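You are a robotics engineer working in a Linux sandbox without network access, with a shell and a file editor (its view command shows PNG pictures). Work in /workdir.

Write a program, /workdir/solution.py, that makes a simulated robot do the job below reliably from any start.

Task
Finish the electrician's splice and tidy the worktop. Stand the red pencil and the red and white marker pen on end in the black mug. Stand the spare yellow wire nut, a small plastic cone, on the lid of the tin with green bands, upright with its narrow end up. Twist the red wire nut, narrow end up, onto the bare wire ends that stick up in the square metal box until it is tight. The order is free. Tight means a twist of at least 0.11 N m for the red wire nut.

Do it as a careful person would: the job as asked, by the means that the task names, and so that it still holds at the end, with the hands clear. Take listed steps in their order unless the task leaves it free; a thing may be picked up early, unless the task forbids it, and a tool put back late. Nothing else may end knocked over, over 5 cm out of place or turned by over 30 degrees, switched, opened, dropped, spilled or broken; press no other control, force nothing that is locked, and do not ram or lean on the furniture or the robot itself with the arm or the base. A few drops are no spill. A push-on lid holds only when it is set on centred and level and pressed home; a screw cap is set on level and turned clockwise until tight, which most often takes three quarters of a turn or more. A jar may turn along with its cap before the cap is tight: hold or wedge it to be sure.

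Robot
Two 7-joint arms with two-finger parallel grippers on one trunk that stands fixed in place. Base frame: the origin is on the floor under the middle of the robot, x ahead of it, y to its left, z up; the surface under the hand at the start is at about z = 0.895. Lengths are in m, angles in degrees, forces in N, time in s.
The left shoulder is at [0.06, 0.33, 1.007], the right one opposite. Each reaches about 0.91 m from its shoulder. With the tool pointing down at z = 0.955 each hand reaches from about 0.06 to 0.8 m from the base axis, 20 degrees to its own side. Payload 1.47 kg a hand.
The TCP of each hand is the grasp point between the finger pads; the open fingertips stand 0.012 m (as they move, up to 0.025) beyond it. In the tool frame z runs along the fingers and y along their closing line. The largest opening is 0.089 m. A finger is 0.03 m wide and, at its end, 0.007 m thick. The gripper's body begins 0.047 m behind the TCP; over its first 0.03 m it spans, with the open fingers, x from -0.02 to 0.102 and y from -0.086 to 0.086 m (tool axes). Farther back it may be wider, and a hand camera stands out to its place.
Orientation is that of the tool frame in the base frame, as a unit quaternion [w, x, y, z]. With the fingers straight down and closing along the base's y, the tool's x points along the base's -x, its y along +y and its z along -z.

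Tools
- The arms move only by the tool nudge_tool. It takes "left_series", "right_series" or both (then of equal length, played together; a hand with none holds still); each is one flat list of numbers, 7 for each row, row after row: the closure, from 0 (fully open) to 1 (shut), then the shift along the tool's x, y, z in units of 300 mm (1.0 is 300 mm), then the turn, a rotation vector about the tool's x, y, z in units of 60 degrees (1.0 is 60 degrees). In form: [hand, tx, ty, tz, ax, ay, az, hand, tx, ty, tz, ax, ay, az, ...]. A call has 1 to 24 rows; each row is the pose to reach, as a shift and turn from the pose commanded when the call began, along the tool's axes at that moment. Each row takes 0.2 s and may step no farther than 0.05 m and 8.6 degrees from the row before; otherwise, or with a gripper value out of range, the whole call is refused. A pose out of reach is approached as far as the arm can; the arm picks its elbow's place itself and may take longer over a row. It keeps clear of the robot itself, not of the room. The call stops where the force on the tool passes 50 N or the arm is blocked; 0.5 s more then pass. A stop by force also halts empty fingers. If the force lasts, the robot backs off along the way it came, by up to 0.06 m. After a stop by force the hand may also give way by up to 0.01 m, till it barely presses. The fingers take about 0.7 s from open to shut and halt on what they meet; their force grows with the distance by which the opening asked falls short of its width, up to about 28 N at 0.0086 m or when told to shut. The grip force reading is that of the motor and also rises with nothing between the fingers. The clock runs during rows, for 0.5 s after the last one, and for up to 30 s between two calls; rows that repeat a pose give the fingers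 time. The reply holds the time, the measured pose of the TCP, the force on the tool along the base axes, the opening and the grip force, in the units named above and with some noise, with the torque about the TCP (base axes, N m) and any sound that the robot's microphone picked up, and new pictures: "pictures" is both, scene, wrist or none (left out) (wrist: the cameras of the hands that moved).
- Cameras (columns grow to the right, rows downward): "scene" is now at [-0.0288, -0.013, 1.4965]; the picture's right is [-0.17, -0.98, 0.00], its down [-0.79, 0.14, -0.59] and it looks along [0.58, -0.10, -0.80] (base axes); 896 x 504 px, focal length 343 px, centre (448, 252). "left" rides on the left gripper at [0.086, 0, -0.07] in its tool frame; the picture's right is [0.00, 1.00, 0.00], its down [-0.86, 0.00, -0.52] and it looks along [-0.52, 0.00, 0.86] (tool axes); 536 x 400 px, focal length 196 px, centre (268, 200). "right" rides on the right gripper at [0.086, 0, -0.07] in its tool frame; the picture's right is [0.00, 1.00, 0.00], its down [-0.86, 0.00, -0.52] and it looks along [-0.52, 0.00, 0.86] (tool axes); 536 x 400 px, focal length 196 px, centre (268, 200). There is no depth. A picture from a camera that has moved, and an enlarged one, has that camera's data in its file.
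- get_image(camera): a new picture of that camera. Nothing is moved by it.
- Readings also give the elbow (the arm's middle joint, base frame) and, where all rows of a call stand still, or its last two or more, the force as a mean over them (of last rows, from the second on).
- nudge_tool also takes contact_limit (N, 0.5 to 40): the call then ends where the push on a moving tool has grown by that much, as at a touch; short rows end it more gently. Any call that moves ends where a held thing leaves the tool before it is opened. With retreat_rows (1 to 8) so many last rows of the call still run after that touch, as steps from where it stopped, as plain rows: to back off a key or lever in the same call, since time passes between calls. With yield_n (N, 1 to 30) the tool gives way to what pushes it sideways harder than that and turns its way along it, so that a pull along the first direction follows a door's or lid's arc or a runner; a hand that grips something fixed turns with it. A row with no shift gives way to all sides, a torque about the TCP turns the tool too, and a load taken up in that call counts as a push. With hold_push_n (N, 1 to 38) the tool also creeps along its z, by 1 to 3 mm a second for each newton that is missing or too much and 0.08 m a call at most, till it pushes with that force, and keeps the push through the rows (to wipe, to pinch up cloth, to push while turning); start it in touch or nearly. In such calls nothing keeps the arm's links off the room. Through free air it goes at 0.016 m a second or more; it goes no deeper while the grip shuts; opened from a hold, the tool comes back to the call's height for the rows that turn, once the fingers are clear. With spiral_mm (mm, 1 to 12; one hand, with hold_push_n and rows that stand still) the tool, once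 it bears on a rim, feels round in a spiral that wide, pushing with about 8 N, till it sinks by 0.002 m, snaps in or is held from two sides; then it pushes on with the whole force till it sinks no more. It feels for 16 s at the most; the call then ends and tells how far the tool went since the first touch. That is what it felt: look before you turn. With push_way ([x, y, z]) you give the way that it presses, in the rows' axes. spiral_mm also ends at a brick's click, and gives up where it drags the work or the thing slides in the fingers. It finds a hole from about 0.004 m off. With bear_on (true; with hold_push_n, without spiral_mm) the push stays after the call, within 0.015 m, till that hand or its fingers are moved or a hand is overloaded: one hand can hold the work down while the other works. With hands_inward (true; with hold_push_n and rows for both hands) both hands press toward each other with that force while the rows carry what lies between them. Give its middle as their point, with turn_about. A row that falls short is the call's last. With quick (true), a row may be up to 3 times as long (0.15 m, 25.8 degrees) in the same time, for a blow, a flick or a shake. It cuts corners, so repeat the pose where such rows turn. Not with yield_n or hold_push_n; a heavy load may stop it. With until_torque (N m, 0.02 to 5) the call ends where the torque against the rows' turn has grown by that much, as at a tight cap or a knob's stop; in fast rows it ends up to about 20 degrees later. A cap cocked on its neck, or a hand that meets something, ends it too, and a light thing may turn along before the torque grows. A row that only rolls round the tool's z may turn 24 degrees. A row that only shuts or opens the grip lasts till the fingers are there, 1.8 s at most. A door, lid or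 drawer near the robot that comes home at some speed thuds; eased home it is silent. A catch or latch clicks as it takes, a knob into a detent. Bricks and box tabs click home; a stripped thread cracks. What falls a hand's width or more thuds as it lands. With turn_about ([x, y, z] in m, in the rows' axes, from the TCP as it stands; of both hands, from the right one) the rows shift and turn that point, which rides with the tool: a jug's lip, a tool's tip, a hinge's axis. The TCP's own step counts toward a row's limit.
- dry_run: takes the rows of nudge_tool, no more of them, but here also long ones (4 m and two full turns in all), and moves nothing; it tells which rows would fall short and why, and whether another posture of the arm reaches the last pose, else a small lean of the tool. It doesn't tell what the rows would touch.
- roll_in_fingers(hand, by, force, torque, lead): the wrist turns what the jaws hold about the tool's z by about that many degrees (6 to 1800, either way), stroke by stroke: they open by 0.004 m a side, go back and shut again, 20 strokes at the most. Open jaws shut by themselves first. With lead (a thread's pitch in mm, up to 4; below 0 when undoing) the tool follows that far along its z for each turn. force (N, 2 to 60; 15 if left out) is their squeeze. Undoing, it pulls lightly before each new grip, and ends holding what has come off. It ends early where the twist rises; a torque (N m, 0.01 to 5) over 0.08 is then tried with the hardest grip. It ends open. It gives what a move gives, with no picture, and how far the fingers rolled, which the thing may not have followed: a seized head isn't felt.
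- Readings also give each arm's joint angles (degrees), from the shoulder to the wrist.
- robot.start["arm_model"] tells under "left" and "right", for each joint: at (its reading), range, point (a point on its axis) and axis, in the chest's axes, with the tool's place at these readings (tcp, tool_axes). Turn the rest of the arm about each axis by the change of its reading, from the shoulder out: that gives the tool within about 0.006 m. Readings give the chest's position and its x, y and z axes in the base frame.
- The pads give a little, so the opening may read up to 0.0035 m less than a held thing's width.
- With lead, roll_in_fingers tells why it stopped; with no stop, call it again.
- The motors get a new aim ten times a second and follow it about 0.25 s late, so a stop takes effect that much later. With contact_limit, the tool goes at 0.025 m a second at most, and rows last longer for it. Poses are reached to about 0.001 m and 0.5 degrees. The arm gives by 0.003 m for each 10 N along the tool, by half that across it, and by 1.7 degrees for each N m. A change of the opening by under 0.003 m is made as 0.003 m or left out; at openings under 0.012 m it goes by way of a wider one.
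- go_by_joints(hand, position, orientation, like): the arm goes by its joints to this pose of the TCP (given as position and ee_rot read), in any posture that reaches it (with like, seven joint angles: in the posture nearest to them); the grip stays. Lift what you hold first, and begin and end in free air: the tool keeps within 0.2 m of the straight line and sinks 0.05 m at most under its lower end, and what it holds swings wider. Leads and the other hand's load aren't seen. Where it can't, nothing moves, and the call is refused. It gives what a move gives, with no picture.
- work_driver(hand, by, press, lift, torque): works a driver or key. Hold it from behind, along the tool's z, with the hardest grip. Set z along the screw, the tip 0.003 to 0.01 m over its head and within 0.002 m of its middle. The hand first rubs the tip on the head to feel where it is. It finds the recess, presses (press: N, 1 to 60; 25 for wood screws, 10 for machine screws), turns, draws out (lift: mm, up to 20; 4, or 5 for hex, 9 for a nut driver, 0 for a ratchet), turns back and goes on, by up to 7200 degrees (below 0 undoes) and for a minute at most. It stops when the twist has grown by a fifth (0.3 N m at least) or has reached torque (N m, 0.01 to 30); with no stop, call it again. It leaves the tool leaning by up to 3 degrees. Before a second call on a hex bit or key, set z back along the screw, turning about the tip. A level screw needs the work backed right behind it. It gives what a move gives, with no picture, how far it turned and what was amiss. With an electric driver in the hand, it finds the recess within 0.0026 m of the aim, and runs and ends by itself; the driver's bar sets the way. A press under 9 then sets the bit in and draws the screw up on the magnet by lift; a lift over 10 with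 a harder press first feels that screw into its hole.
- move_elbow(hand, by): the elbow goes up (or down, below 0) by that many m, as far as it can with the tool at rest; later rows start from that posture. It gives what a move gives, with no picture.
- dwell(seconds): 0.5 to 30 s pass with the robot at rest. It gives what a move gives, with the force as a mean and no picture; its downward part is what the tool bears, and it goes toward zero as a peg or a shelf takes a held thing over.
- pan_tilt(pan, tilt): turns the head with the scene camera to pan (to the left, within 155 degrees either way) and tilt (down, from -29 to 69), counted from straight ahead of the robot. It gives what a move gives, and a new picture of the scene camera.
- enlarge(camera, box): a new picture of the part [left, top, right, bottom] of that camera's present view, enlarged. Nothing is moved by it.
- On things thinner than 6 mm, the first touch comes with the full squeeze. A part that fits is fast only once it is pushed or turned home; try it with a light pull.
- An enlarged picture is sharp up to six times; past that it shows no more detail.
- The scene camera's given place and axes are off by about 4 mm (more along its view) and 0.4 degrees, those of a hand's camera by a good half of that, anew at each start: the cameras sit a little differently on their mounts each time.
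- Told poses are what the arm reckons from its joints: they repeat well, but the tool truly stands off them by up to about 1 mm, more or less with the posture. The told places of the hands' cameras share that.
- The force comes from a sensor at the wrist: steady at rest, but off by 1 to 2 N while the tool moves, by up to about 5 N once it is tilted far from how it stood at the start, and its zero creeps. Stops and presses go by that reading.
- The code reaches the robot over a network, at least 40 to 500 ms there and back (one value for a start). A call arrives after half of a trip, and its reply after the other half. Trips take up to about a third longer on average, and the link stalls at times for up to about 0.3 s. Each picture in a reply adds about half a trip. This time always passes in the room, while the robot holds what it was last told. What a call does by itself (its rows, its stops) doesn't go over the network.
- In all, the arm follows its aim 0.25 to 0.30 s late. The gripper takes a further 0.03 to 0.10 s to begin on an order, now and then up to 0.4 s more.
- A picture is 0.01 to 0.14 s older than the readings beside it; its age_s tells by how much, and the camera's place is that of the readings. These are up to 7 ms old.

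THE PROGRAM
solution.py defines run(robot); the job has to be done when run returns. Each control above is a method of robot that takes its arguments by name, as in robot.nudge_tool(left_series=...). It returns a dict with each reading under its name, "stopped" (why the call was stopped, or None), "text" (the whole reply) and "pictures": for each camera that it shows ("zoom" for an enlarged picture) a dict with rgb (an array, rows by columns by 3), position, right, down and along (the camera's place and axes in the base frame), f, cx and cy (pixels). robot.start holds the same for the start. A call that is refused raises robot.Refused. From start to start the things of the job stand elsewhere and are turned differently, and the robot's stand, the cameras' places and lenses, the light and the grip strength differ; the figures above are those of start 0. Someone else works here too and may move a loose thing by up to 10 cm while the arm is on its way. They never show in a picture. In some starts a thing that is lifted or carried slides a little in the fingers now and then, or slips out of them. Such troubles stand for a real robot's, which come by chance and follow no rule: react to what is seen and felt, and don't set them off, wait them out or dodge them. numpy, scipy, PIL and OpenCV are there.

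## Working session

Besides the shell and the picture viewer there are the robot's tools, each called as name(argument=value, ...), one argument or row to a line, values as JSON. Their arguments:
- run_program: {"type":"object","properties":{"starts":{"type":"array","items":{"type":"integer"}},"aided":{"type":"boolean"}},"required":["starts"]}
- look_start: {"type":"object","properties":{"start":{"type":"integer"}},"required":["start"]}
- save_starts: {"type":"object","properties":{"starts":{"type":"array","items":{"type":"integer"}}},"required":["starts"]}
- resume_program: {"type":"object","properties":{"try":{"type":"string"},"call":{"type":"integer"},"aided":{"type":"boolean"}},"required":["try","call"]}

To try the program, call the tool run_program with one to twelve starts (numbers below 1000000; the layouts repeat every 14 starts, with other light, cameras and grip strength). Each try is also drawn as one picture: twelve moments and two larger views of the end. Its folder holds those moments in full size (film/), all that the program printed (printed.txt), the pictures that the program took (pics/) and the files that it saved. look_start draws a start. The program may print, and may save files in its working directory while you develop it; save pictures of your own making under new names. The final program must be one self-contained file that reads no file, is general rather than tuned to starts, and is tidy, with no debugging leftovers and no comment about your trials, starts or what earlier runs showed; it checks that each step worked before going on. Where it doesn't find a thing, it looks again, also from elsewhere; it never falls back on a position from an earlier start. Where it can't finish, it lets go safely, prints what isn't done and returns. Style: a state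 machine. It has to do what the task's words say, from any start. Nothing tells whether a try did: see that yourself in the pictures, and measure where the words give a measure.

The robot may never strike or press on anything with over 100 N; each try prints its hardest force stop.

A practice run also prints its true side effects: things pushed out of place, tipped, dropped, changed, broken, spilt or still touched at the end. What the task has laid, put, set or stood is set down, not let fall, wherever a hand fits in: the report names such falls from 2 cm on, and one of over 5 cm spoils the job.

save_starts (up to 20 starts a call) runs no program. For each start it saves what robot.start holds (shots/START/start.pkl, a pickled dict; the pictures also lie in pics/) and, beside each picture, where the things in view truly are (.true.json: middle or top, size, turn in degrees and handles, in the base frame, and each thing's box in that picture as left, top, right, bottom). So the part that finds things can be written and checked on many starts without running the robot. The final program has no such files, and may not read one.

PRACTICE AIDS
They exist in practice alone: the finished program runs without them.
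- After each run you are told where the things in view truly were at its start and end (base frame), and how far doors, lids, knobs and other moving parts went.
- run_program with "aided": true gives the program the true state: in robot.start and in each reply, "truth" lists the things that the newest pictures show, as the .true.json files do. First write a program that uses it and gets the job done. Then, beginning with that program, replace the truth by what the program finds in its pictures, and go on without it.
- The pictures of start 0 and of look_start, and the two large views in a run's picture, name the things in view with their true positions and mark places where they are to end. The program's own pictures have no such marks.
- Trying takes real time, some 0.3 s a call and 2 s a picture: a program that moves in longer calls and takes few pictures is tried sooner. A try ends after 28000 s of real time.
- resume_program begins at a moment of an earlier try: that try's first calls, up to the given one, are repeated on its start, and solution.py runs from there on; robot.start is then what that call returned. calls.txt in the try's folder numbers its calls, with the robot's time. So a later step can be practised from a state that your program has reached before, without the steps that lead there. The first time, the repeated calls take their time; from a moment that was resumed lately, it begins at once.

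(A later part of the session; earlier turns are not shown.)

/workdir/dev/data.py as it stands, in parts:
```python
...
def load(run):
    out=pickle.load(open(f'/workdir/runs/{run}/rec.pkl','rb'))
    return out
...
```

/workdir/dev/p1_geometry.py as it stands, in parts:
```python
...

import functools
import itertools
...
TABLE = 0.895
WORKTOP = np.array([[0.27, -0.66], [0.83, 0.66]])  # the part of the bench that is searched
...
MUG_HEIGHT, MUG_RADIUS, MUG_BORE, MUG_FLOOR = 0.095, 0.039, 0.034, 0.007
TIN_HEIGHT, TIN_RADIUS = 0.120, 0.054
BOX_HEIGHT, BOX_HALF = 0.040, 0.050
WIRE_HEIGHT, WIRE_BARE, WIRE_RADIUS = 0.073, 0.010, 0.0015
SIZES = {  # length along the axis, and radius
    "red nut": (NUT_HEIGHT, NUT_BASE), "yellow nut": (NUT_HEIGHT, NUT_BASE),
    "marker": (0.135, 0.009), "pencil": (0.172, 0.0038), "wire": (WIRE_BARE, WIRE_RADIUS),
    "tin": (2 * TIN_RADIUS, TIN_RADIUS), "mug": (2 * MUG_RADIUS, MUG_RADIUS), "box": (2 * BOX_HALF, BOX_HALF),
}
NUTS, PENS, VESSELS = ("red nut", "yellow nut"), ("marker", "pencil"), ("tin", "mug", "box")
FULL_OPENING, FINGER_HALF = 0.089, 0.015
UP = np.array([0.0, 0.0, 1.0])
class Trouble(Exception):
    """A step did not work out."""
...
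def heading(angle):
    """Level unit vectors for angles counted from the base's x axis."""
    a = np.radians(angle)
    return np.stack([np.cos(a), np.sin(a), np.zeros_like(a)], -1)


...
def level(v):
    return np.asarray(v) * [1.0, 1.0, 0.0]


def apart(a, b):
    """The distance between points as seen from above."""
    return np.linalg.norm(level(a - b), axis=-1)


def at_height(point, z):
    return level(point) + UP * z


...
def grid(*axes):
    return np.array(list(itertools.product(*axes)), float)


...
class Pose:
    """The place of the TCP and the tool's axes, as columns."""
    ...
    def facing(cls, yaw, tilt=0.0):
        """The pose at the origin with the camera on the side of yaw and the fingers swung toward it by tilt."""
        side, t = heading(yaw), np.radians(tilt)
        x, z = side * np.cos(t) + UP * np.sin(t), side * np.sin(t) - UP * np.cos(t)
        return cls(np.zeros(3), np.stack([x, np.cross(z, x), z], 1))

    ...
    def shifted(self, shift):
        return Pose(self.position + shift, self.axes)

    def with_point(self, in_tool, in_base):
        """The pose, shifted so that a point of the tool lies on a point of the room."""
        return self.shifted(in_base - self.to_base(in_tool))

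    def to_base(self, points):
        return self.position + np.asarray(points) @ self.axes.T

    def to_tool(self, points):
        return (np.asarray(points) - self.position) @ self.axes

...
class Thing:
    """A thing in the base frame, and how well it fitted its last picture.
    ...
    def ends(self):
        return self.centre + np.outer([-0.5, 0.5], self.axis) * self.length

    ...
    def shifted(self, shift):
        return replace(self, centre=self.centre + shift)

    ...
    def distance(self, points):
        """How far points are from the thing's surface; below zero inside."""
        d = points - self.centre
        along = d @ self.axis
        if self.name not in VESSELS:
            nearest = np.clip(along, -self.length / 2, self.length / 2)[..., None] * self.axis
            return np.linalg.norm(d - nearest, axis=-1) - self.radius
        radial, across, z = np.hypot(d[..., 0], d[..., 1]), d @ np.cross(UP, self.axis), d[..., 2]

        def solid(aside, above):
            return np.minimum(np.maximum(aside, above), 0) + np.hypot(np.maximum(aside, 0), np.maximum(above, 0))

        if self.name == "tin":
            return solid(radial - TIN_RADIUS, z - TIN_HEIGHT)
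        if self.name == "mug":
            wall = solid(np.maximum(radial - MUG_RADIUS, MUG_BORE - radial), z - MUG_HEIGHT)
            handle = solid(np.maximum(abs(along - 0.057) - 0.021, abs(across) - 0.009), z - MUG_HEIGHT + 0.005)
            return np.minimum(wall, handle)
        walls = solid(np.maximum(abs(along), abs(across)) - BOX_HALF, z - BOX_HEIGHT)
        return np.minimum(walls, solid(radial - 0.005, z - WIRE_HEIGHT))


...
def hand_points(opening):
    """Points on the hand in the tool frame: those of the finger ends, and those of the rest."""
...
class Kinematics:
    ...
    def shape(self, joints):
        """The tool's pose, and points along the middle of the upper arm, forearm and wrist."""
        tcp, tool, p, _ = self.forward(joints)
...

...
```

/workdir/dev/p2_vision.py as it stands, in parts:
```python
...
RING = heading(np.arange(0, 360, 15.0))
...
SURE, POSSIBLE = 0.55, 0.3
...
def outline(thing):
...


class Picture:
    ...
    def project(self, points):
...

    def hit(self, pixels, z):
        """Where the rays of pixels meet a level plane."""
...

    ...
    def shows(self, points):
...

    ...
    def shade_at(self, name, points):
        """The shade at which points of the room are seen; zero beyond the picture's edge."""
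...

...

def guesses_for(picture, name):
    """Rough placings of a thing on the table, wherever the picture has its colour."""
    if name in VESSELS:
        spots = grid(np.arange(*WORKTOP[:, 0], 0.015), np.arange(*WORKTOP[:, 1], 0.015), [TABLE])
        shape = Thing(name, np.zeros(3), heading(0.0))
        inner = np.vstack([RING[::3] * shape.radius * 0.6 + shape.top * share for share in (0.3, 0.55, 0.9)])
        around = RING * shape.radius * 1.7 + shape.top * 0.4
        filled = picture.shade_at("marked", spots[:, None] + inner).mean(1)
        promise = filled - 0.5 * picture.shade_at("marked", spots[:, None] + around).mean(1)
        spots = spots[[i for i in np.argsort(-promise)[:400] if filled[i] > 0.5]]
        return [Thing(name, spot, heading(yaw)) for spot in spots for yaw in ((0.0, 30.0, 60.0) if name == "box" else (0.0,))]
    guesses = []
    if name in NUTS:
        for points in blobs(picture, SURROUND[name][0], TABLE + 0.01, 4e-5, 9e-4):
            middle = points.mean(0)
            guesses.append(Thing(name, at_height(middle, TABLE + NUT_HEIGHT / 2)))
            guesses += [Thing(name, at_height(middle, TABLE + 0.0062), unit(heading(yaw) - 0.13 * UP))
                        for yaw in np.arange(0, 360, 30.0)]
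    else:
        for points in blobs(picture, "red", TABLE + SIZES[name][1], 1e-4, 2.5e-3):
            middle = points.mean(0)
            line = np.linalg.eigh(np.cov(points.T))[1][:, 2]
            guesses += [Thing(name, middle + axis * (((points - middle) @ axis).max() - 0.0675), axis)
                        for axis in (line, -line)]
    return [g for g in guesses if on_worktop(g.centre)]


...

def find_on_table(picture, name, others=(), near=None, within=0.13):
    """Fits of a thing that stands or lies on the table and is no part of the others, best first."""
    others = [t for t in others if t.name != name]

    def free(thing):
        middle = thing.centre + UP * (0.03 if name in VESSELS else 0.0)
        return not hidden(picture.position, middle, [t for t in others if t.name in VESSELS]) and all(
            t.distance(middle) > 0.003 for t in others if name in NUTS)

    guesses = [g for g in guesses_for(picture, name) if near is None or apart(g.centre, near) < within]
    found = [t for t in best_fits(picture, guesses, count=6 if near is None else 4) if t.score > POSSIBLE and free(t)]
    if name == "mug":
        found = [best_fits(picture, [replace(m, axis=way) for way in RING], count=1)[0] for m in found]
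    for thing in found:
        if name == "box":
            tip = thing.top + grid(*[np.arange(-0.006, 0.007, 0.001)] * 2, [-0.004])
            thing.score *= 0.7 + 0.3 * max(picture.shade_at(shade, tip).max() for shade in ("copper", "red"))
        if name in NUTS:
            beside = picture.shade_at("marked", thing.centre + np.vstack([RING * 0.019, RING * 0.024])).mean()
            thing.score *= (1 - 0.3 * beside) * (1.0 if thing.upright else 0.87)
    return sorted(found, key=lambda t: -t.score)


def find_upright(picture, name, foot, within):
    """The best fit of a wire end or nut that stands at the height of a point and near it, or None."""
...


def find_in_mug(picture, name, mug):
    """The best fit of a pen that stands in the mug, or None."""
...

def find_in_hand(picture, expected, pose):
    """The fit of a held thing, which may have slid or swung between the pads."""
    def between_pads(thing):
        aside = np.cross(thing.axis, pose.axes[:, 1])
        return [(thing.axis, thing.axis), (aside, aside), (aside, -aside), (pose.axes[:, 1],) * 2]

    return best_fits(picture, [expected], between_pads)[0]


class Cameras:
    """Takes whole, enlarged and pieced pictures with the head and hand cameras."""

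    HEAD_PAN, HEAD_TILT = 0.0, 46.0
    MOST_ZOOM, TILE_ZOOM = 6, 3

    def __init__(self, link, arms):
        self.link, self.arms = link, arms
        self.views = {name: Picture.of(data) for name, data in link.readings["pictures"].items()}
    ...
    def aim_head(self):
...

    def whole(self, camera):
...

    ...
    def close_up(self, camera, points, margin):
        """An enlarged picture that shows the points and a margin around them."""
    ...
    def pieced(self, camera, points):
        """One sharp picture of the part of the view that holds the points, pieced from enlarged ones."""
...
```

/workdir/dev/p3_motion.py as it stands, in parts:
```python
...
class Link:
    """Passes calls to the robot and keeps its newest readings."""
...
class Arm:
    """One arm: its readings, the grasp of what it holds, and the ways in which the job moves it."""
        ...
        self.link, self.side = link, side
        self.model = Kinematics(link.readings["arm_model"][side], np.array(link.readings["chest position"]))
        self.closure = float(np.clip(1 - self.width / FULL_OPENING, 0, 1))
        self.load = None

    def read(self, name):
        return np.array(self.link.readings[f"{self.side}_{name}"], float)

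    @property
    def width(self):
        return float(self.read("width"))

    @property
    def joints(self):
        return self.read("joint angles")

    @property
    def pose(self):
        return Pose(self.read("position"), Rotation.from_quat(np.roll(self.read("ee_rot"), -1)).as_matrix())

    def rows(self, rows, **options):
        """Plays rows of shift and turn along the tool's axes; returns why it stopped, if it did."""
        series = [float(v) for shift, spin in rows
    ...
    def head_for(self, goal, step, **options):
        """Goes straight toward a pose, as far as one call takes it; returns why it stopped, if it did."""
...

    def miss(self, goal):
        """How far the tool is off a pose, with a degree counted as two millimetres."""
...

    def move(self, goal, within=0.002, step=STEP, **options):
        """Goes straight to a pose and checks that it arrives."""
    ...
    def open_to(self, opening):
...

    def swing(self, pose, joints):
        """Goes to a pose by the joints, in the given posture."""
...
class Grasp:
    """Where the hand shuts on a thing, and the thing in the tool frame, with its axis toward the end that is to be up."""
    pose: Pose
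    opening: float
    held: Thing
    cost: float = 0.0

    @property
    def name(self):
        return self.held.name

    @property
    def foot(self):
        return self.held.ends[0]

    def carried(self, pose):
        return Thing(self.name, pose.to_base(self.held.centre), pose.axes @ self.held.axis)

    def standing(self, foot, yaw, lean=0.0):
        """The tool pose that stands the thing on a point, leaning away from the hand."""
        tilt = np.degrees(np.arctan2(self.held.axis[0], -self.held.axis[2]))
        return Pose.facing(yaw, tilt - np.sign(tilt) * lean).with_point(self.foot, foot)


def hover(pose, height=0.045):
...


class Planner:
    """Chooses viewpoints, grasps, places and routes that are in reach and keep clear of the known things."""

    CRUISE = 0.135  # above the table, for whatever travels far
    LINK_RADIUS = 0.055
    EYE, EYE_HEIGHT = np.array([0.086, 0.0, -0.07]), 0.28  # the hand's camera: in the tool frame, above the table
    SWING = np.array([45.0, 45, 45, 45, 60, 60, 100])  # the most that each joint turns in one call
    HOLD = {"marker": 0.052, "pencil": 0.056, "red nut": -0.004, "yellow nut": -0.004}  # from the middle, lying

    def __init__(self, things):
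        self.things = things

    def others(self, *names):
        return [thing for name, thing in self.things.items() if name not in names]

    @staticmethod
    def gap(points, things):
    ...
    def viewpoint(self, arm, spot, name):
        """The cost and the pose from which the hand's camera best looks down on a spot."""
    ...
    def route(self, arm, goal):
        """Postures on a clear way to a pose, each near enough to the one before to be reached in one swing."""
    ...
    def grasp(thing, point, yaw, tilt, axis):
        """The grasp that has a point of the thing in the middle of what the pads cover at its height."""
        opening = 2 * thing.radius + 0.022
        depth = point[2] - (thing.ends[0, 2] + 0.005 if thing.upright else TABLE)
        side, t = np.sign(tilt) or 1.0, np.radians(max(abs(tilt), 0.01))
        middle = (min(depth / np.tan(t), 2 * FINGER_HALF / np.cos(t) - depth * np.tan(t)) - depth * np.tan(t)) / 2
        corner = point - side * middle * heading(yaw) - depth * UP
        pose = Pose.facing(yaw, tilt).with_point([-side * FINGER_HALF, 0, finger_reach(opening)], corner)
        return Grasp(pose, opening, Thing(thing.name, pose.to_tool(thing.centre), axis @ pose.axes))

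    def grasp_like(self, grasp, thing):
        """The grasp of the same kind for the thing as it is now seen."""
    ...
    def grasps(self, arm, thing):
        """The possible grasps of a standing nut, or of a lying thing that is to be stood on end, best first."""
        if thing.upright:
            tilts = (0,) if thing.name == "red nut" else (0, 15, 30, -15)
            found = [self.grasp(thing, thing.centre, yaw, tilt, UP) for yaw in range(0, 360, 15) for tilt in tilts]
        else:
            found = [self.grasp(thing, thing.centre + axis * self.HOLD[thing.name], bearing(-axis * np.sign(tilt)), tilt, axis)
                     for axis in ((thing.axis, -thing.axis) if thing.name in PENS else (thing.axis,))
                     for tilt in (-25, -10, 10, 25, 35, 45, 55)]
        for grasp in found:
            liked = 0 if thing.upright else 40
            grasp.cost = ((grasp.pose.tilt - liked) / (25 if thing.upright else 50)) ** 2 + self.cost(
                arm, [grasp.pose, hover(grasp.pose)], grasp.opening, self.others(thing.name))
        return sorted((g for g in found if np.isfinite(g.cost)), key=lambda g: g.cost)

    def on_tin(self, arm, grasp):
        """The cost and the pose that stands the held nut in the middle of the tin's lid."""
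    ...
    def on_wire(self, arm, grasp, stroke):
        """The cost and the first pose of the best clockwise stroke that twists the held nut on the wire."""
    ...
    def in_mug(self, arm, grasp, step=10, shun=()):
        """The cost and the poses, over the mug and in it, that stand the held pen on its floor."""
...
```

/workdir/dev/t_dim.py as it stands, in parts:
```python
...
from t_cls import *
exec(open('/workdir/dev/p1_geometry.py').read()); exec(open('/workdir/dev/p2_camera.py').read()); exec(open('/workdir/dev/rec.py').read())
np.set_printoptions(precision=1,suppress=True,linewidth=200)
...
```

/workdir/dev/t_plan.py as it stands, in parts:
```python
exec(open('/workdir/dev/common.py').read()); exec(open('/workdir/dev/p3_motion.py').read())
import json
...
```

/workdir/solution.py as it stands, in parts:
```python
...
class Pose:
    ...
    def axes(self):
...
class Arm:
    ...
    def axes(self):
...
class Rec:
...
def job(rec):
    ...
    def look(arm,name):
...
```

```bash
cd /workdir; python3 - <<'EOF'
p='/workdir/dev/p1_geometry.py'; s=open(p).read()
s=s.replace('''        walls = solid(np.maximum(abs(along), abs(across)) - BOX_HALF, z - BOX_HEIGHT)
''','''        walls = solid(abs(np.maximum(abs(along), abs(across)) - BOX_HALF + 0.002) - 0.002, z - BOX_HEIGHT)
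''')
s=s.replace('''    @property
    def top(self):''','''    @property
    def bottom(self):
        """The height of a pen's or nut's lowest point."""
        return self.ends[:, 2].min() - (0.0 if self.upright else self.radius * (1.0 if self.name in PENS else 0.6))

    @property
    def top(self):''')
open(p,'w').write(s)

p='/workdir/dev/p2_vision.py'; s=open(p).read()
s=s.replace('''def guesses_for(picture, name):
    """Rough placings of a thing on the table, wherever the picture has its colour."""''','''def guesses_for(picture, name, floor):
    """Rough placings of a thing on a level floor, wherever the picture has its colour."""''')
s=s.replace("0.015), [TABLE])","0.015), [floor])").replace("TABLE + 0.01, 4e-5","floor + 0.01, 4e-5").replace("at_height(middle, TABLE + NUT","at_height(middle, floor + NUT").replace("at_height(middle, TABLE + 0.0062)","at_height(middle, floor + 0.0062)").replace('"red", TABLE + SIZES','"red", floor + SIZES')
s=s.replace('''def find_on_table(picture, name, others=(), near=None, within=0.13):
    """Fits of a thing that stands or lies on the table and is no part of the others, best first."""''','''def find(picture, name, others=(), near=None, within=0.13, floor=TABLE):
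    """Fits of a thing that stands or lies on a level floor and is no part of the others, best first."""''')
s=s.replace("guesses_for(picture, name) if","guesses_for(picture, name, floor) if")
s=s.replace("for t in others if name in NUTS)","for t in others if name in NUTS and t.name in PENS)")
s=s.replace("        if name in NUTS:\n            beside = picture.shade_at(\"marked\", thing.centre + np.vstack([RING * 0.019, RING * 0.024])).mean()\n            thing.score *= (1 - 0.3 * beside) *","        if name in NUTS:\n            beside = picture.shade_at(\"marked\", thing.centre + np.vstack([RING * 0.019, RING * 0.024])).mean()\n            thing.score *= (1 - 0.25 * beside) *")
i=s.index('def find_in_hand'); j=s.index('class Cameras')
s=s[:i]+'''def find_in_hand(picture, expected, pose):
    """The fit of a held thing, which may have slid along itself between the pads."""
    return best_fits(picture, [expected], lambda thing: [(thing.axis,) * 2, (pose.axes[:, 1],) * 2])[0]


'''+s[j:]
open(p,'w').write(s)

p='/workdir/dev/p3_motion.py'; s=open(p).read()
s=s.replace("depth = point[2] - (thing.ends[0, 2] + 0.005 if thing.upright else TABLE)","depth = point[2] - thing.bottom - (0.005 if thing.upright else 0.0)")
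s=s.replace("""    cost: float = 0.0

    @property
    def name""","""    cost: float = 0.0
    seen_at: float = 0.0  # how far along its axis the hand's camera, with its own error, puts the thing from there

    @property
    def name""")
s=s.replace('''    def standing(self, foot''','''    @property
    def was_upright(self):
        return self.carried(self.pose).upright

    def standing(self, foot''')
s=s.replace('''        for grasp in found:
            liked = 0 if thing.upright else 40
            grasp.cost = ((grasp.pose.tilt - liked) / (25 if thing.upright else 50)) ** 2 + self.cost(
                arm, [grasp.pose, hover(grasp.pose)], grasp.opening, self.others(thing.name))
''','''        things = self.others(thing.name, "tin" if thing.bottom > TABLE + TIN_HEIGHT / 2 else None)
        for grasp in found:
            slant = grasp.pose.tilt / 25 if thing.upright else (grasp.pose.tilt - 40) / 50
            grasp.cost = slant ** 2 + self.cost(arm, [grasp.pose, hover(grasp.pose)], grasp.opening, things)
''')
s+='''
    def at_rest(self, arm, grasp, spot):
        """The cost and the pose that puts the held thing down on a spot: a pen lying, a nut standing."""
        if grasp.name in PENS:
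            poses = [Pose.facing(yaw, grasp.pose.tilt).with_point(grasp.held.centre, spot + UP * grasp.held.radius)
                     for yaw in (0, 180, -20, 20, 160, 200)]
        else:
            poses = [grasp.standing(spot, yaw, 0 if grasp.was_upright else 20) for yaw in range(0, 360, 30)]
        things, tips = self.others(grasp.name), hand_points(round(2 * grasp.held.radius, 3))[0]
        poses = [hover(p, max(0.0, TABLE - p.to_base(tips)[:, 2].min())) for p in poses]
        return min(((self.cost(arm, [p, hover(p)], grasp.opening, things), p) for p in poses), key=lambda option: option[0])
'''
open(p,'w').write(s)
EOF
sed -i 's/find_on_table/find/g' dev/t_*.py
cat > dev/p4_job.py <<'EOF'


# ------------------------------------------------------------------ the job

class Job:
    """The state machine. Each state is a method that takes one step, checks it, and returns the next state.

    survey > choose > locate > approach > grip > carry > (seat > twist | set_on_tin | put_in_mug) > check > choose,
    and finish when nothing is left. A thing that must first be brought in reach or stood up goes from carry
    to set_down. Any Trouble leads to recover.
    """

    PLACES = {"red nut": "box", "yellow nut": "tin", "marker": "mug", "pencil": "mug"}
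    UNDONE = {"red nut": "the red wire nut is not tight on the wire ends",
              "yellow nut": "the yellow wire nut does not stand on the tin",
              "marker": "the marker pen does not stand in the mug",
              "pencil": "the pencil does not stand in the mug"}
    WIDTHS = {"red nut": (0.011, 0.019), "yellow nut": (0.011, 0.019), "marker": (0.013, 0.023), "pencil": (0.004, 0.011)}
    MOST_SETBACKS = 8  # for each thing
    STROKE, TIGHT, ENOUGH = 170.0, 0.125, 0.16  # a stroke's turn; twists in N m that count as tight, and that are aimed at
    GUARD = 6.0  # the push that ends a move near things

    def __init__(self, robot):
        self.link = Link(robot)
        self.arms = {side: Arm(self.link, side) for side in ("left", "right")}
        self.cameras = Cameras(self.link, self.arms)
        self.things, self.leads, self.head_saw, self.seen_closely = {}, {}, {}, set()
        self.planner = Planner(self.things)
        self.overview = None
        self.done, self.setbacks = set(), dict.fromkeys(self.PLACES, 0)
        self.piece, self.arm, self.grasp = "red nut", self.arms["left"], None
        self.detour, self.way_out, self.shunned = False, None, []

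    def run(self):
        state = self.survey
        while state:
            try:
                state = state()
            except Trouble as trouble:
                print(f"{self.piece}: {trouble}")
                self.setbacks[self.piece] += 1
                state = self.recover if self.setbacks[self.piece] < 2 * self.MOST_SETBACKS else self.give_up

    @property
    def place(self):
        return self.things[self.PLACES[self.piece]]

    # ---- states

    def survey(self):
        """With both arms out of the way, finds everything with the head camera, and sees what is still in its place."""
        for arm in self.arms.values():
            self.park(arm)
        if self.overview is None:
            self.cameras.aim_head()
        self.overview = self.cameras.pieced("scene", grid(*WORKTOP.T, [TABLE, TABLE + TIN_HEIGHT]))
        seen = []
        for name in VESSELS + PENS + NUTS:
            if name in self.done or (self.arm.load and name == self.piece):
                continue
            self.leads[name] = find(self.overview, name, seen)
            if self.leads[name]:
                seen.append(self.leads[name][0])
                self.head_saw[name] = seen[-1].centre - self.cameras.head_offset
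                self.remember(seen[-1])
            elif name not in VESSELS:
                self.things.pop(name, None)
        return self.carry if self.arm.load else self.choose

    def choose(self):
        for name in self.PLACES:
            if name not in self.done and self.setbacks[name] < self.MOST_SETBACKS:
                self.piece = name
                return self.locate
        return self.finish

    def locate(self):
        """Looks closely at the piece's place and at the piece."""
        piece = self.look_at_place()
        if piece is None:
            piece = self.look_for(self.piece)
        elif self.piece == "red nut":
            return self.regrip
        elif self.is_placed(piece):
            self.done.add(self.piece)
            return self.choose
        self.choose_grasp(piece)
        return self.approach

    def approach(self):
        """Brings the open hand over the piece and sees it again from there."""
        arm, piece = self.arm, self.things[self.piece]
        self.make_way(arm)
        arm.open_to(self.grasp.opening)
        if piece.name == "red nut" and piece.upright:
            seen = self.sight_twice(piece, lambda yaw: hover(self.grasp.standing(piece.ends[0], yaw), 0.06))
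        else:
            self.travel(arm, hover(self.grasp.pose))
            seen = self.see_again(piece)
        self.things[piece.name] = seen
        self.grasp = self.planner.grasp_like(self.grasp, seen)
        self.travel(arm, hover(self.grasp.pose))
        self.refresh(self.cameras.whole(arm.side), VESSELS)
        return self.grip

    def grip(self):
        """Lowers the hand round the piece, shuts it and lifts."""
        arm, grasp = self.arm, self.grasp
        self.way_out = hover(grasp.pose)
        if grasp.was_upright:
            arm.move(grasp.pose, 0.0004, 0.005, contact_limit=self.GUARD)
        else:
            arm.move(hover(grasp.pose, 0.006), 0.001, 0.005, contact_limit=self.GUARD)
            if not arm.feel(-UP * 0.012) or arm.miss(grasp.pose) > 0.004:
                raise Trouble("the fingertips did not come down on what it lies on")
        arm.open_to(0.0)
        if not self.holds(arm):
            arm.open_to(grasp.opening)
            raise Trouble("the fingers did not shut on it")
        arm.load = grasp
        grasp.seen_at = self.sight_load()
        if abs(grasp.seen_at) > 0.012:
            self.let_go()
            raise Trouble("it does not sit in the fingers as planned")
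        del self.things[self.piece]
        self.leave()
        return self.carry

    def carry(self):
        """Chooses where the held piece goes."""
        self.check_load()
        if self.detour or self.setbacks[self.piece] >= self.MOST_SETBACKS:
            return self.set_down
        return {"box": self.seat, "tin": self.set_on_tin, "mug": self.put_in_mug}[self.place.name]

    def seat(self):
        """Finds the wire ends from two sides and lowers the red nut onto them."""
        arm, box = self.arm, self.look_for("box")
        self.require_reach(self.planner.on_wire(arm, arm.load, self.STROKE)[0])
        wire = self.sight_twice(Thing("wire", box.top - UP * WIRE_BARE / 2),
                                lambda yaw: arm.load.standing(box.top + UP * 0.035, yaw))
        self.things["box"] = box = box.shifted(level(wire.centre - box.centre))
        yaw = self.planner.on_wire(arm, arm.load, self.STROKE)[1].yaw
        self.travel(arm, arm.load.standing(box.top + UP * 0.035, yaw))
        self.check_load()
        self.see_again(wire)
        self.way_out = arm.pose
        arm.move(arm.load.standing(box.top + UP * 0.006, yaw), 0.0004, 0.005, contact_limit=self.GUARD)
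        touched = arm.feel(-UP * 0.018, 3.0)
        if not touched or box.top[2] - arm.pose.to_base(arm.load.foot)[2] < 0.002:
            raise Trouble("it did not slip over the wire ends")
        return self.twist

    def regrip(self):
        """Takes hold again of a red nut that sits on the wire ends but is not yet tight."""
        nut = self.things["red nut"]
        grasp = self.planner.grasp(nut, nut.centre, 0.0, 0.0, UP)
        self.make_way(min(self.arms.values(), key=lambda arm: self.planner.on_wire(arm, grasp, self.STROKE)[0]))
        arm = self.arm
        arm.open_to(grasp.opening)
        nut = self.sight_twice(nut, lambda yaw: hover(grasp.standing(nut.ends[0], yaw)))
        self.things["box"] = self.place.shifted(level(nut.centre - self.place.centre))
        cost, pose = self.planner.on_wire(arm, grasp, self.STROKE)
        self.require_reach(cost)
        self.way_out = hover(pose)
        self.travel(arm, self.way_out)
        arm.move(pose, 0.0004, 0.005, contact_limit=self.GUARD)
        arm.open_to(0.0)
        return self.twist

    def twist(self):
        """Turns the red nut clockwise, stroke by stroke, until the wrist feels it tight."""
        arm, start, tight = self.arm, self.arm.pose, False
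        arm.load, idle = None, arm.read("torque")[2]
        self.things["red nut"] = Thing("red nut", self.place.top + UP * 0.005)
        for _ in range(7):
            if not self.holds(arm):
                raise Trouble("the fingers did not shut on it")
            turns = [(np.zeros(3), UP * angle) for angle in np.arange(10.0, self.STROKE + 1, 10.0)]
            stopped = arm.rows(turns, hold_push_n=10, until_torque=0.14)
            if stopped:
                tight = self.draw_tight(idle)
            arm.open_to(0.027)
            if tight:
                break
            self.turn_back(start)
            arm.open_to(0.0)
        self.let_go()
        self.way_out = hover(arm.pose)
        if not tight:
            raise Trouble("it did not get tight")
        self.leave()
        return self.check

    def set_on_tin(self):
        """Sets the yellow nut down in the middle of the lid."""
        arm, tin = self.arm, self.look_for("tin")
        cost, pose = self.planner.on_tin(arm, arm.load)
        self.require_reach(cost)
        self.way_out = hover(pose)
        self.travel(arm, self.way_out)
        self.check_load()
        pose = arm.load.standing(tin.top, pose.yaw)
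        arm.move(hover(pose, 0.012), 0.002, 0.005, contact_limit=self.GUARD)
        if not arm.feel(-UP * 0.022):
            raise Trouble("the lid was not felt")
        self.confirm_place(0.025)
        self.let_go()
        self.leave()
        return self.check

    def put_in_mug(self):
        """Turns the pen upright over the mug and lowers it until it stands on the floor."""
        arm = self.arm
        cost, above, inside = self.planner.in_mug(arm, arm.load, shun=self.shunned)
        self.require_reach(cost)
        self.travel(arm, above)
        self.check_load()
        self.confirm_place(0.01)
        self.way_out, axis = above, arm.load.carried(inside).axis
        self.shunned = [inside.to_base(arm.load.foot)]
        sunk = inside.to_base(arm.load.foot)[2] - TABLE - MUG_FLOOR
        arm.move(inside.shifted(axis * (0.022 - sunk)), 0.002, 0.005, contact_limit=4.0)
        if not arm.feel(-axis * 0.04) or arm.pose.to_base(arm.load.foot)[2] > TABLE + MUG_FLOOR + 0.014:
            raise Trouble("the mug's floor was not felt")
        self.confirm_place(0.02)
        self.shunned = []
        self.let_go()
        self.way_out = arm.pose.shifted(UP * 0.035 - arm.pose.axes[:, 2] * 0.045)
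        self.leave()
        return self.check

    def set_down(self):
        """Puts the piece down on a free spot that both hands reach: a pen lying, a nut standing."""
        arm = self.arm
        cost, pose = self.resting_place(arm, arm.load)
        if not np.isfinite(cost):
            raise Trouble("no free spot to put it down")
        self.way_out = hover(pose)
        self.travel(arm, self.way_out)
        arm.move(hover(pose, 0.012), 0.002, 0.005, contact_limit=self.GUARD)
        if not arm.feel(-UP * 0.022):
            raise Trouble("the table was not felt")
        self.let_go()
        self.leave()
        self.setbacks[self.piece] += 1
        return self.choose

    def check(self):
        """Looks whether the piece is where it belongs."""
        piece = self.look_at_place()
        if piece is None or not self.is_placed(piece):
            raise Trouble("it is not seen in its place")
        self.done.add(self.piece)
        return self.choose

    def recover(self):
        """Backs out of whatever the hand is in, and takes a fresh look."""
        arm = self.arm
        if arm.load and not self.holds(arm):
            arm.load = None
        if not arm.load and arm.closure > 0.9:
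            arm.open_to(min(arm.width + 0.022, FULL_OPENING))
        if self.way_out is None:
            self.way_out = hover(arm.pose, 0.02)
        self.leave()
        return self.survey

    def finish(self):
        """Clears the hands away and makes sure, with the head camera or else from close by, that all still holds."""
        for arm in self.arms.values():
            self.park(arm)
        for self.piece in [name for name in self.PLACES if name in self.done]:
            picture = self.cameras.close_up("scene", [self.place.centre, self.place.top + UP * 0.08], 0.05)
            places = find(picture, self.place.name, near=self.place.centre, within=0.03)
            piece = self.piece_in(picture, self.piece, places[0]) if places else None
            if piece is None or not self.is_placed(piece):
                self.done.discard(self.piece)
                self.setbacks[self.piece] += 1
                return self.check if self.setbacks[self.piece] < self.MOST_SETBACKS else self.finish
        return self.report

    def give_up(self):
        """Lowers whatever is held until it rests on something, lets go and backs off."""
        arm = self.arm
        with contextlib.suppress(Trouble):
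            if arm.load:
                arm.feel(UP * (TABLE - arm.pose.position[2]), 3.0, 0.004)
            self.let_go()
            arm.move(hover(arm.pose, 0.06))
            self.park(arm)
        return self.report

    def report(self):
        for name in self.PLACES:
            if name not in self.done:
                print(f"Not done: {self.UNDONE[name]}.")
        if len(self.done) == len(self.PLACES):
            print("The job is done.")

    # ---- moving

    def travel(self, arm, goal):
        """Takes a hand to a pose: straight if that is close by, else by a planned route."""
        self.make_way(arm)
        if arm.miss(goal) > 0.012:
            for joints in self.planner.route(arm, goal):
                arm.swing(arm.model.shape(joints)[0], joints)
        if arm.miss(goal) > 0.0015:
            arm.move(goal)

    def make_way(self, arm):
        """Makes an arm the working one, and parks the other."""
        if arm is not self.arm:
            self.park(self.arm)
            self.arm = arm

    def park(self, arm):
        side = 1 if arm.side == "left" else -1
        spot = Pose.facing(-20.0 * side).shifted([0.3, 0.55 * side, 1.22])
        if arm.miss(spot) > 0.02:
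            for joints in self.planner.route(arm, spot):
                arm.swing(arm.model.shape(joints)[0], joints)

    def leave(self):
        """Goes back out by the way that the hand came in."""
        goal, self.way_out = self.way_out, None
        self.arm.move(goal, 0.004)

    def let_go(self):
        arm = self.arm
        arm.open_to(2 * SIZES[self.piece][1] + 0.022)
        if arm.load:
            self.things[self.piece], arm.load = arm.load.carried(arm.pose), None

    def turn_back(self, start):
        """Turns the open hand back round the nut to where its strokes begin, at the height that it has reached."""
        arm = self.arm
        position = at_height(start.position, arm.pose.position[2])
        back = (start.yaw - arm.pose.yaw + 90.0) % 360.0 - 90.0
        if back > 150:
            arm.head_for(Pose.facing(start.yaw - back / 2).shifted(position), arm.STEP)
        arm.move(Pose.facing(start.yaw).shifted(position), 0.0005)

    def draw_tight(self, idle):
        """Turns on in small steps, pressing the box down so that it stays, and tells whether the twist is enough."""
        twists = []
        while len(twists) < 7 and sum(t > self.ENOUGH for t in twists) < 2:
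            self.arm.rows([(np.zeros(3), UP * 6.0)] * 3, hold_push_n=12)
            twists.append(self.arm.read("torque")[2] - idle)
        return max(twists) > self.TIGHT

    def holds(self, arm):
        low, high = self.WIDTHS[self.piece]
        return low < arm.width < high

    # ---- planning

    def require_reach(self, cost):
        if not np.isfinite(cost):
            self.detour = True
            raise Trouble(f"the {self.arm.side} hand can't bring it to its place")

    def delivery_cost(self, arm, grasp):
        if grasp.name in PENS:
            return self.planner.in_mug(arm, grasp, step=30)[0]
        if not grasp.was_upright:
            return np.inf
        return (self.planner.on_tin(arm, grasp) if self.place.name == "tin"
                else self.planner.on_wire(arm, grasp, self.STROKE))[0]

    def choose_grasp(self, piece):
        """Picks the hand and grasp that get the piece to its place most easily, at once or by way of the table."""
        options = []
        for arm in self.arms.values():
            kinds = {round(g.pose.tilt): g for g in reversed(self.planner.grasps(arm, piece))}
            for grasp in kinds.values():
                options.append((grasp.cost + 1.5 * self.delivery_cost(arm, grasp), arm, grasp, False))
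        if min([option[0] for option in options], default=np.inf) > 5:
            options += [(grasp.cost + 4 + self.setbacks[piece.name] + self.resting_place(arm, grasp)[0], arm, grasp, True)
                        for _, arm, grasp, _ in options]
        cost, arm, self.grasp, self.detour = min(options, key=lambda option: option[0], default=(np.inf,) * 4)
        if not np.isfinite(cost):
            raise Trouble("no hand can take it where it lies")
        self.make_way(arm)

    def resting_place(self, arm, grasp):
        """The cost and the pose that put a held thing down on bare wood, as near the middle as may be."""
        spots = grid(np.arange(0.38, 0.66, 0.03), np.arange(-0.3, 0.31, 0.03), [TABLE])
        spread = apart(spots, np.array([0.48, 0.0, 0.0]))
        half = grasp.held.length / 2 + 0.025
        patch = grid(np.linspace(-half, half, 25), np.linspace(-0.04, 0.04, 11), [0.0])
        clutter = 1 - self.overview.shows(spots[:, None] + patch) + self.overview.shade_at("marked", spots[:, None] + patch)
        room = self.planner.gap(spots[:, None] + patch, self.planner.others(grasp.name))
        penalty = 8 * spread + 60 * clutter.mean(1) + 100 * np.maximum(0.0, 0.015 - room)
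        options = [(self.planner.at_rest(arm, grasp, spots[i]), penalty[i]) for i in np.argsort(penalty)[:6]]
        return min(((cost + extra, pose) for (cost, pose), extra in options), key=lambda option: option[0])

    # ---- looking

    def remember(self, thing):
        """Takes a rough fit for the thing's place, unless it agrees with a closer look."""
        known = self.things.get(thing.name)
        if not (known and thing.name in self.seen_closely and apart(known.centre, thing.centre) < 0.014):
            self.things[thing.name] = thing
            self.seen_closely.discard(thing.name)

    def refresh(self, picture, names):
        """Notes where things stand now that a hand's camera happens to show well."""
        for name in names:
            known = self.things.get(name)
            if known and known.centre[2] < TABLE + 0.02 and apart(known.centre, picture.position) < 0.3:
                found = find(picture, name, self.planner.others(), known.centre)
                if found and found[0].score > SURE + 0.1 and picture.shows(outline(found[0])).all():
                    self.remember(found[0])

    def spots_for(self, name):
        """Where to look for a thing: where it was seen, behind what hides the table from the head, then all over."""
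        spots = [t.centre for t in [self.things.get(name), *self.leads.get(name, [])[:3]] if t]
        spots += [self.overview.hit(self.overview.project((t.centre + 3 * t.top) / 4), TABLE)
                  for t in self.planner.others(name) if t.name in VESSELS]
        spread = grid([0.43, 0.66], np.arange(-0.5, 0.51, 0.25), [TABLE])
        spots += list(spread[np.argsort(apart(spread, spots[0] if spots else spread[0]))])
        return [spot for i, spot in enumerate(spots) if all(apart(spot, other) > 0.04 for other in spots[:i])]

    def look_for(self, name):
        """Finds a thing with a hand's camera and sees it from above."""
        for spot in self.spots_for(name):
            for _ in range(3):
                thing = self.look_down(name, spot)
                if thing is None or apart(thing.centre, spot) < 0.035:
                    break
                spot = thing.centre
            if thing:
                if name in self.head_saw and apart(thing.centre, self.head_saw[name]) < 0.018:
                    self.cameras.head_errors[name] = level(thing.centre - self.head_saw[name])
                self.things[name] = thing
                self.seen_closely.add(name)
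                return thing
        self.setbacks[self.piece] += 2
        raise Trouble(f"the {name} is nowhere to be seen")

    def look_down(self, name, spot):
        """Looks down on a spot and its surroundings; the thing, if it is surely there."""
        options = [(*self.planner.viewpoint(arm, spot, name), arm) for arm in ([self.arm] if self.arm.load else self.arms.values())]
        _, pose, arm = min(options, key=lambda option: option[0] + 1.5 * (option[2] is not self.arm))
        if pose is None:
            return None
        self.travel(arm, pose)
        picture = self.cameras.whole(arm.side)
        self.refresh(picture, [other for other in VESSELS + PENS + NUTS if other != name])
        for enlarged in (False, True):
            if enlarged:
                picture = self.cameras.close_up(arm.side, at_height(spot, TABLE), 0.13)
            for lead in find(picture, name, self.planner.others(), spot, 0.25)[:2]:
                close = self.cameras.close_up(arm.side, outline(lead), 0.025)
                found = find(close, name, self.planner.others(), lead.centre, 0.03)
                if found and found[0].score > (SURE if name != "mug" else SURE - 0.05):
                    return found[0]
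        return None

    def look_at_place(self):
        """Finds the piece's place and notes what is in or on it; the piece, if it is there."""
        place = self.look_for(self.PLACES[self.piece])
        picture = self.cameras.close_up(self.arm.side, [place.centre, place.top], 0.075)
        for name in [n for n in self.PLACES if self.PLACES[n] == place.name and (n in self.done or n == self.piece)]:
            seen = self.piece_in(picture, name, place)
            if seen:
                self.things[name] = seen
            if name == self.piece:
                piece = seen
        return piece

    @staticmethod
    def piece_in(picture, name, place):
        """The fit of a piece in or on its place, or None."""
        if name in PENS:
            return find_in_mug(picture, name, place)
        if name == "red nut":
            return find_upright(picture, name, place.top - UP * 0.01, 0.012)
        return next(iter(find(picture, name, (), place.centre, TIN_RADIUS, place.top[2])), None)

    def is_placed(self, piece):
        return piece.upright and (piece.name != "yellow nut" or apart(piece.centre, self.place.centre) < 0.04)

    def see_again(self, thing):
        """The thing as the working hand's camera now sees it, provided that it is still about where it was."""
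        picture = self.cameras.close_up(self.arm.side, outline(thing), 0.02)
        guesses = [thing.shifted(shift) for shift in np.vstack([np.zeros(3), RING[::3] * 0.003, RING[::2] * 0.006])]
        seen = best_fits(picture, guesses, count=1)[0]
        if seen.score < SURE - 0.05 or abs(seen.ends - thing.ends).max() > 0.012:
            raise Trouble(f"the {thing.name} is no longer where it was")
        return seen

    def sight_twice(self, thing, pose_for):
        """Sees an upright thing from two opposite sides, so that the camera's own errors cancel."""
        arm, outward = self.arm, self.arm.model.outward(thing.centre)
        others = self.planner.others(self.piece, "box" if thing.centre[2] > TABLE + BOX_HEIGHT else None)
        pairs = [[pose_for(outward + twist - 180.0), pose_for(outward + twist)] for twist in (90, 60, 120, 30, 150)]
        centres = []
        for pose in min(pairs, key=lambda pair: max(self.planner.cost(arm, pair, arm.width, others), 1.5)):
            self.travel(arm, pose)
            centres.append(self.see_again(thing).centre)
        return replace(thing, centre=np.mean(centres, 0))

    def sight_load(self):
        """How far along its axis the held thing seems to be from where it is thought to be."""
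        arm = self.arm
        expected = arm.load.carried(arm.pose)
        seen = find_in_hand(self.cameras.close_up(arm.side, outline(expected), 0.015), expected, arm.pose)
        return float((seen.centre - expected.centre) @ expected.axis) if seen.score > POSSIBLE else np.inf

    def check_load(self):
        """Makes sure that the piece is still held, and follows it if it has slid."""
        arm = self.arm
        if not self.holds(arm):
            raise Trouble("it is no longer in the fingers")
        slide = self.sight_load() - arm.load.seen_at
        if 0.0015 < abs(slide) < 0.03:
            arm.load.held = arm.load.held.shifted(arm.load.held.axis * slide)

    def confirm_place(self, within):
        """Makes sure, with the hand's or the head camera, that the piece's place has not been moved."""
        place = self.place
        for camera in (self.arm.side, "scene"):
            picture = self.cameras.close_up(camera, outline(place), 0.03)
            seen = best_fits(picture, [place])[0]
            if seen.score > SURE - 0.1 and apart(seen.centre, place.centre) < within:
                return
        raise Trouble(f"the {place.name} is no longer seen where it was")


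def run(robot):
    Job(robot).run()
EOF
sed -i 's/^import functools/import contextlib\nimport functools/' dev/p1_geometry.py
cat > dev/p5_dev.py <<'EOF'


# ---- development wrapper: logs, records, guards
import pickle, time, traceback, builtins
NAMES={'pencil':'pencil','marker pen':'marker','yellow wire nut':'yellow nut','red wire nut':'red nut','enamel tin':'tin','junction box':'box','mug2':'mug'}
class Budget(Exception): pass
class Rec:
    def __init__(s,robot):
        s.r=robot; s.start=robot.start; s.Refused=robot.Refused; s.n=0; s.truth={}; s.pics=[]; s.tag=''; s.src='start'; s.last=robot.start; s.job=None; s.lines=[]; s.inhand=None; s.note(robot.start,'start')
    def log(s,*a):
        s.lines.append(f"[{s.n} t{s.last.get('t')}] "+' '.join(str(x) for x in a))
    def note(s,rep,name):
        if 't' in rep: s.last=dict(s.last,**rep)
        J=s.job
        for t in rep.get('truth',[]) or []:
            if t['name'] in NAMES:
                n=NAMES[t['name']]; old=s.truth.get(n); c=np.array(t.get('centre',t.get('top')))
                held=J and J.arm.load and J.arm.load.name==n
                if old and not held and np.linalg.norm(c-np.array(old.get('centre',old.get('top'))))>0.004: s.log('  TRUTH moved',n,old.get('centre',old.get('top')),'->',c,t['yaw'],t.get('tilt'),'since',old['at'])
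                s.truth[n]=dict(t,at=s.n)
                if held and (rep.get('pictures') or {}):
                    side=J.arm.side; P=Pose(np.array(s.last[side+'_position']),Rotation.from_quat(np.roll(s.last[side+'_ee_rot'],-1)).as_matrix())
                    ax=heading(t['yaw'])*np.cos(np.radians(t['tilt']))+UP*np.sin(np.radians(t['tilt']))
                    s.log('  TRUTH in hand',n,((P.to_tool(c)-J.arm.load.held.centre)*1000).round(1),'tilt',t['tilt'],'thought',round(np.degrees(np.arcsin(np.clip(J.arm.load.carried(P).axis[2],-1,1)))),'w',s.last[side+'_width'])
        for c,p in (rep.get('pictures') or {}).items():
            d={k:v for k,v in p.items() if k!='rgb'}; d['png']=cv2.imencode('.png',np.asarray(p['rgb'])[...,::-1])[1].tobytes()
            s.pics.append(dict(cam=c,src=getattr(s,'src',c),n=s.n,tag=s.tag,data=d,truth=dict(s.truth),things=J and {k:(t.centre,t.axis) for k,t in J.things.items()},read={k:v for k,v in s.last.items() if k.startswith(('left_','right_'))}))
        if rep.get('stopped'): s.log('  stopped',name,str(rep['stopped'])[:150])
        for k in rep:
            if 'sound' in k or 'heard' in k: s.log('  SOUND',rep[k])
    def __getattr__(s,name):
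        f=getattr(s.r,name)
        def g(**kw):
            if s.n>900: raise Budget()
            s.src=kw.get('camera','scene')
            rep=f(**kw); s.n+=1; s.note(rep,name); return rep
        return g
def run(robot):
    np.set_printoptions(precision=4,suppress=True,linewidth=200)
    rec=Rec(robot); job=Job(rec); rec.job=job
    def err(t):
        T=rec.truth.get('box' if t.name=='wire' else t.name)
        return '' if not T else f"err {((t.centre-np.array(T.get('centre',T.get('top'))))[:2]*1000).round(1)}"
    def fmt(v):
        if isinstance(v,Thing): return f"<{v.name} {v.centre.round(3)} ax {v.axis.round(2)} s{v.score:.2f} {err(v)}>"
        if isinstance(v,Pose): return f"<pose {v.position.round(3)} yaw {v.yaw:.0f} tilt {v.tilt:.0f}>"
        if isinstance(v,(tuple,list)): return '('+', '.join(fmt(x) for x in v)+')'
        return f'{v:.4f}' if isinstance(v,float) else str(v)
    def wrapm(name,state):
        f=getattr(job,name)
        def g(*a,**k):
            if state: rec.tag=name+' '+job.piece; rec.log('STATE',name,job.piece,job.arm.side,'q',job.arm.joints.round().astype(int))
            else: old=rec.tag; rec.tag=old+'/'+name
            try: r=f(*a,**k)
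            except Trouble as e:
                if state: rec.log('TROUBLE',e)
                raise
            finally:
                if not state: rec.tag=old
            if name=='survey': rec.log('  things',*[fmt(t) for t in job.things.values()])
            if name=='choose_grasp': r_=(job.arm.side,job.grasp.pose,float(job.grasp.cost),job.detour); rec.log('  grasp',fmt(r_))
            elif not state: rec.log('  ',name,fmt(r))
            return r
        setattr(job,name,g)
    for n in 'survey locate approach grip carry seat regrip twist set_on_tin put_in_mug set_down check recover finish give_up report'.split(): wrapm(n,True)
    for n in 'look_down look_at_place see_again sight_twice sight_load confirm_place choose_grasp draw_tight'.split(): wrapm(n,False)
    for arm in job.arms.values():
        def feel(*a,_f=arm.feel,_arm=arm,**k):
            r=_f(*a,**k); rec.log('   feel',r,'foot',_arm.load and _arm.pose.to_base(_arm.load.foot),fmt(_arm.pose)); return r
        arm.feel=feel
        def rows(r,_f=arm.rows,_arm=arm,**k):
            out=_f(r,**k)
            if 'hold_push_n' in k: rec.log('   push',fmt(_arm.pose),'z',_arm.pose.position[2],'tz',_arm.read('torque')[2])
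            return out
        arm.rows=rows
    global best_fits
    _bf=best_fits
    def best_fits(*a,**k):
        r=_bf(*a,**k)
        if r and any(w in rec.tag for w in('confirm','see_again','sight_load','finish')): rec.log('      fit',fmt(r[0]))
        return r
    try: job.run()
    except Budget: print('BUDGET'); rec.log('BUDGET')
    except Exception: print(traceback.format_exc()[-700:]); rec.log(traceback.format_exc())
    finally:
        open('log.txt','w').write('\n'.join(rec.lines)+'\n'); pickle.dump(rec.pics,open('rec.pkl','wb'))
EOF
cat > dev/build.sh <<'EOF'
#!/bin/bash
cd /workdir/dev
if [ "$1" = final ]; then cat p1_geometry.py p2_vision.py p3_motion.py p4_job.py > ../solution.py
else cat p1_geometry.py p2_vision.py p3_motion.py p4_job.py p5_dev.py > ../solution.py; fi
python3 -m py_compile ../solution.py && rm -rf ../__pycache__; python3 -m pyflakes ../solution.py 2>/dev/null | head
EOF
chmod +x dev/build.sh; dev/build.sh
```

```text
(no output)
```

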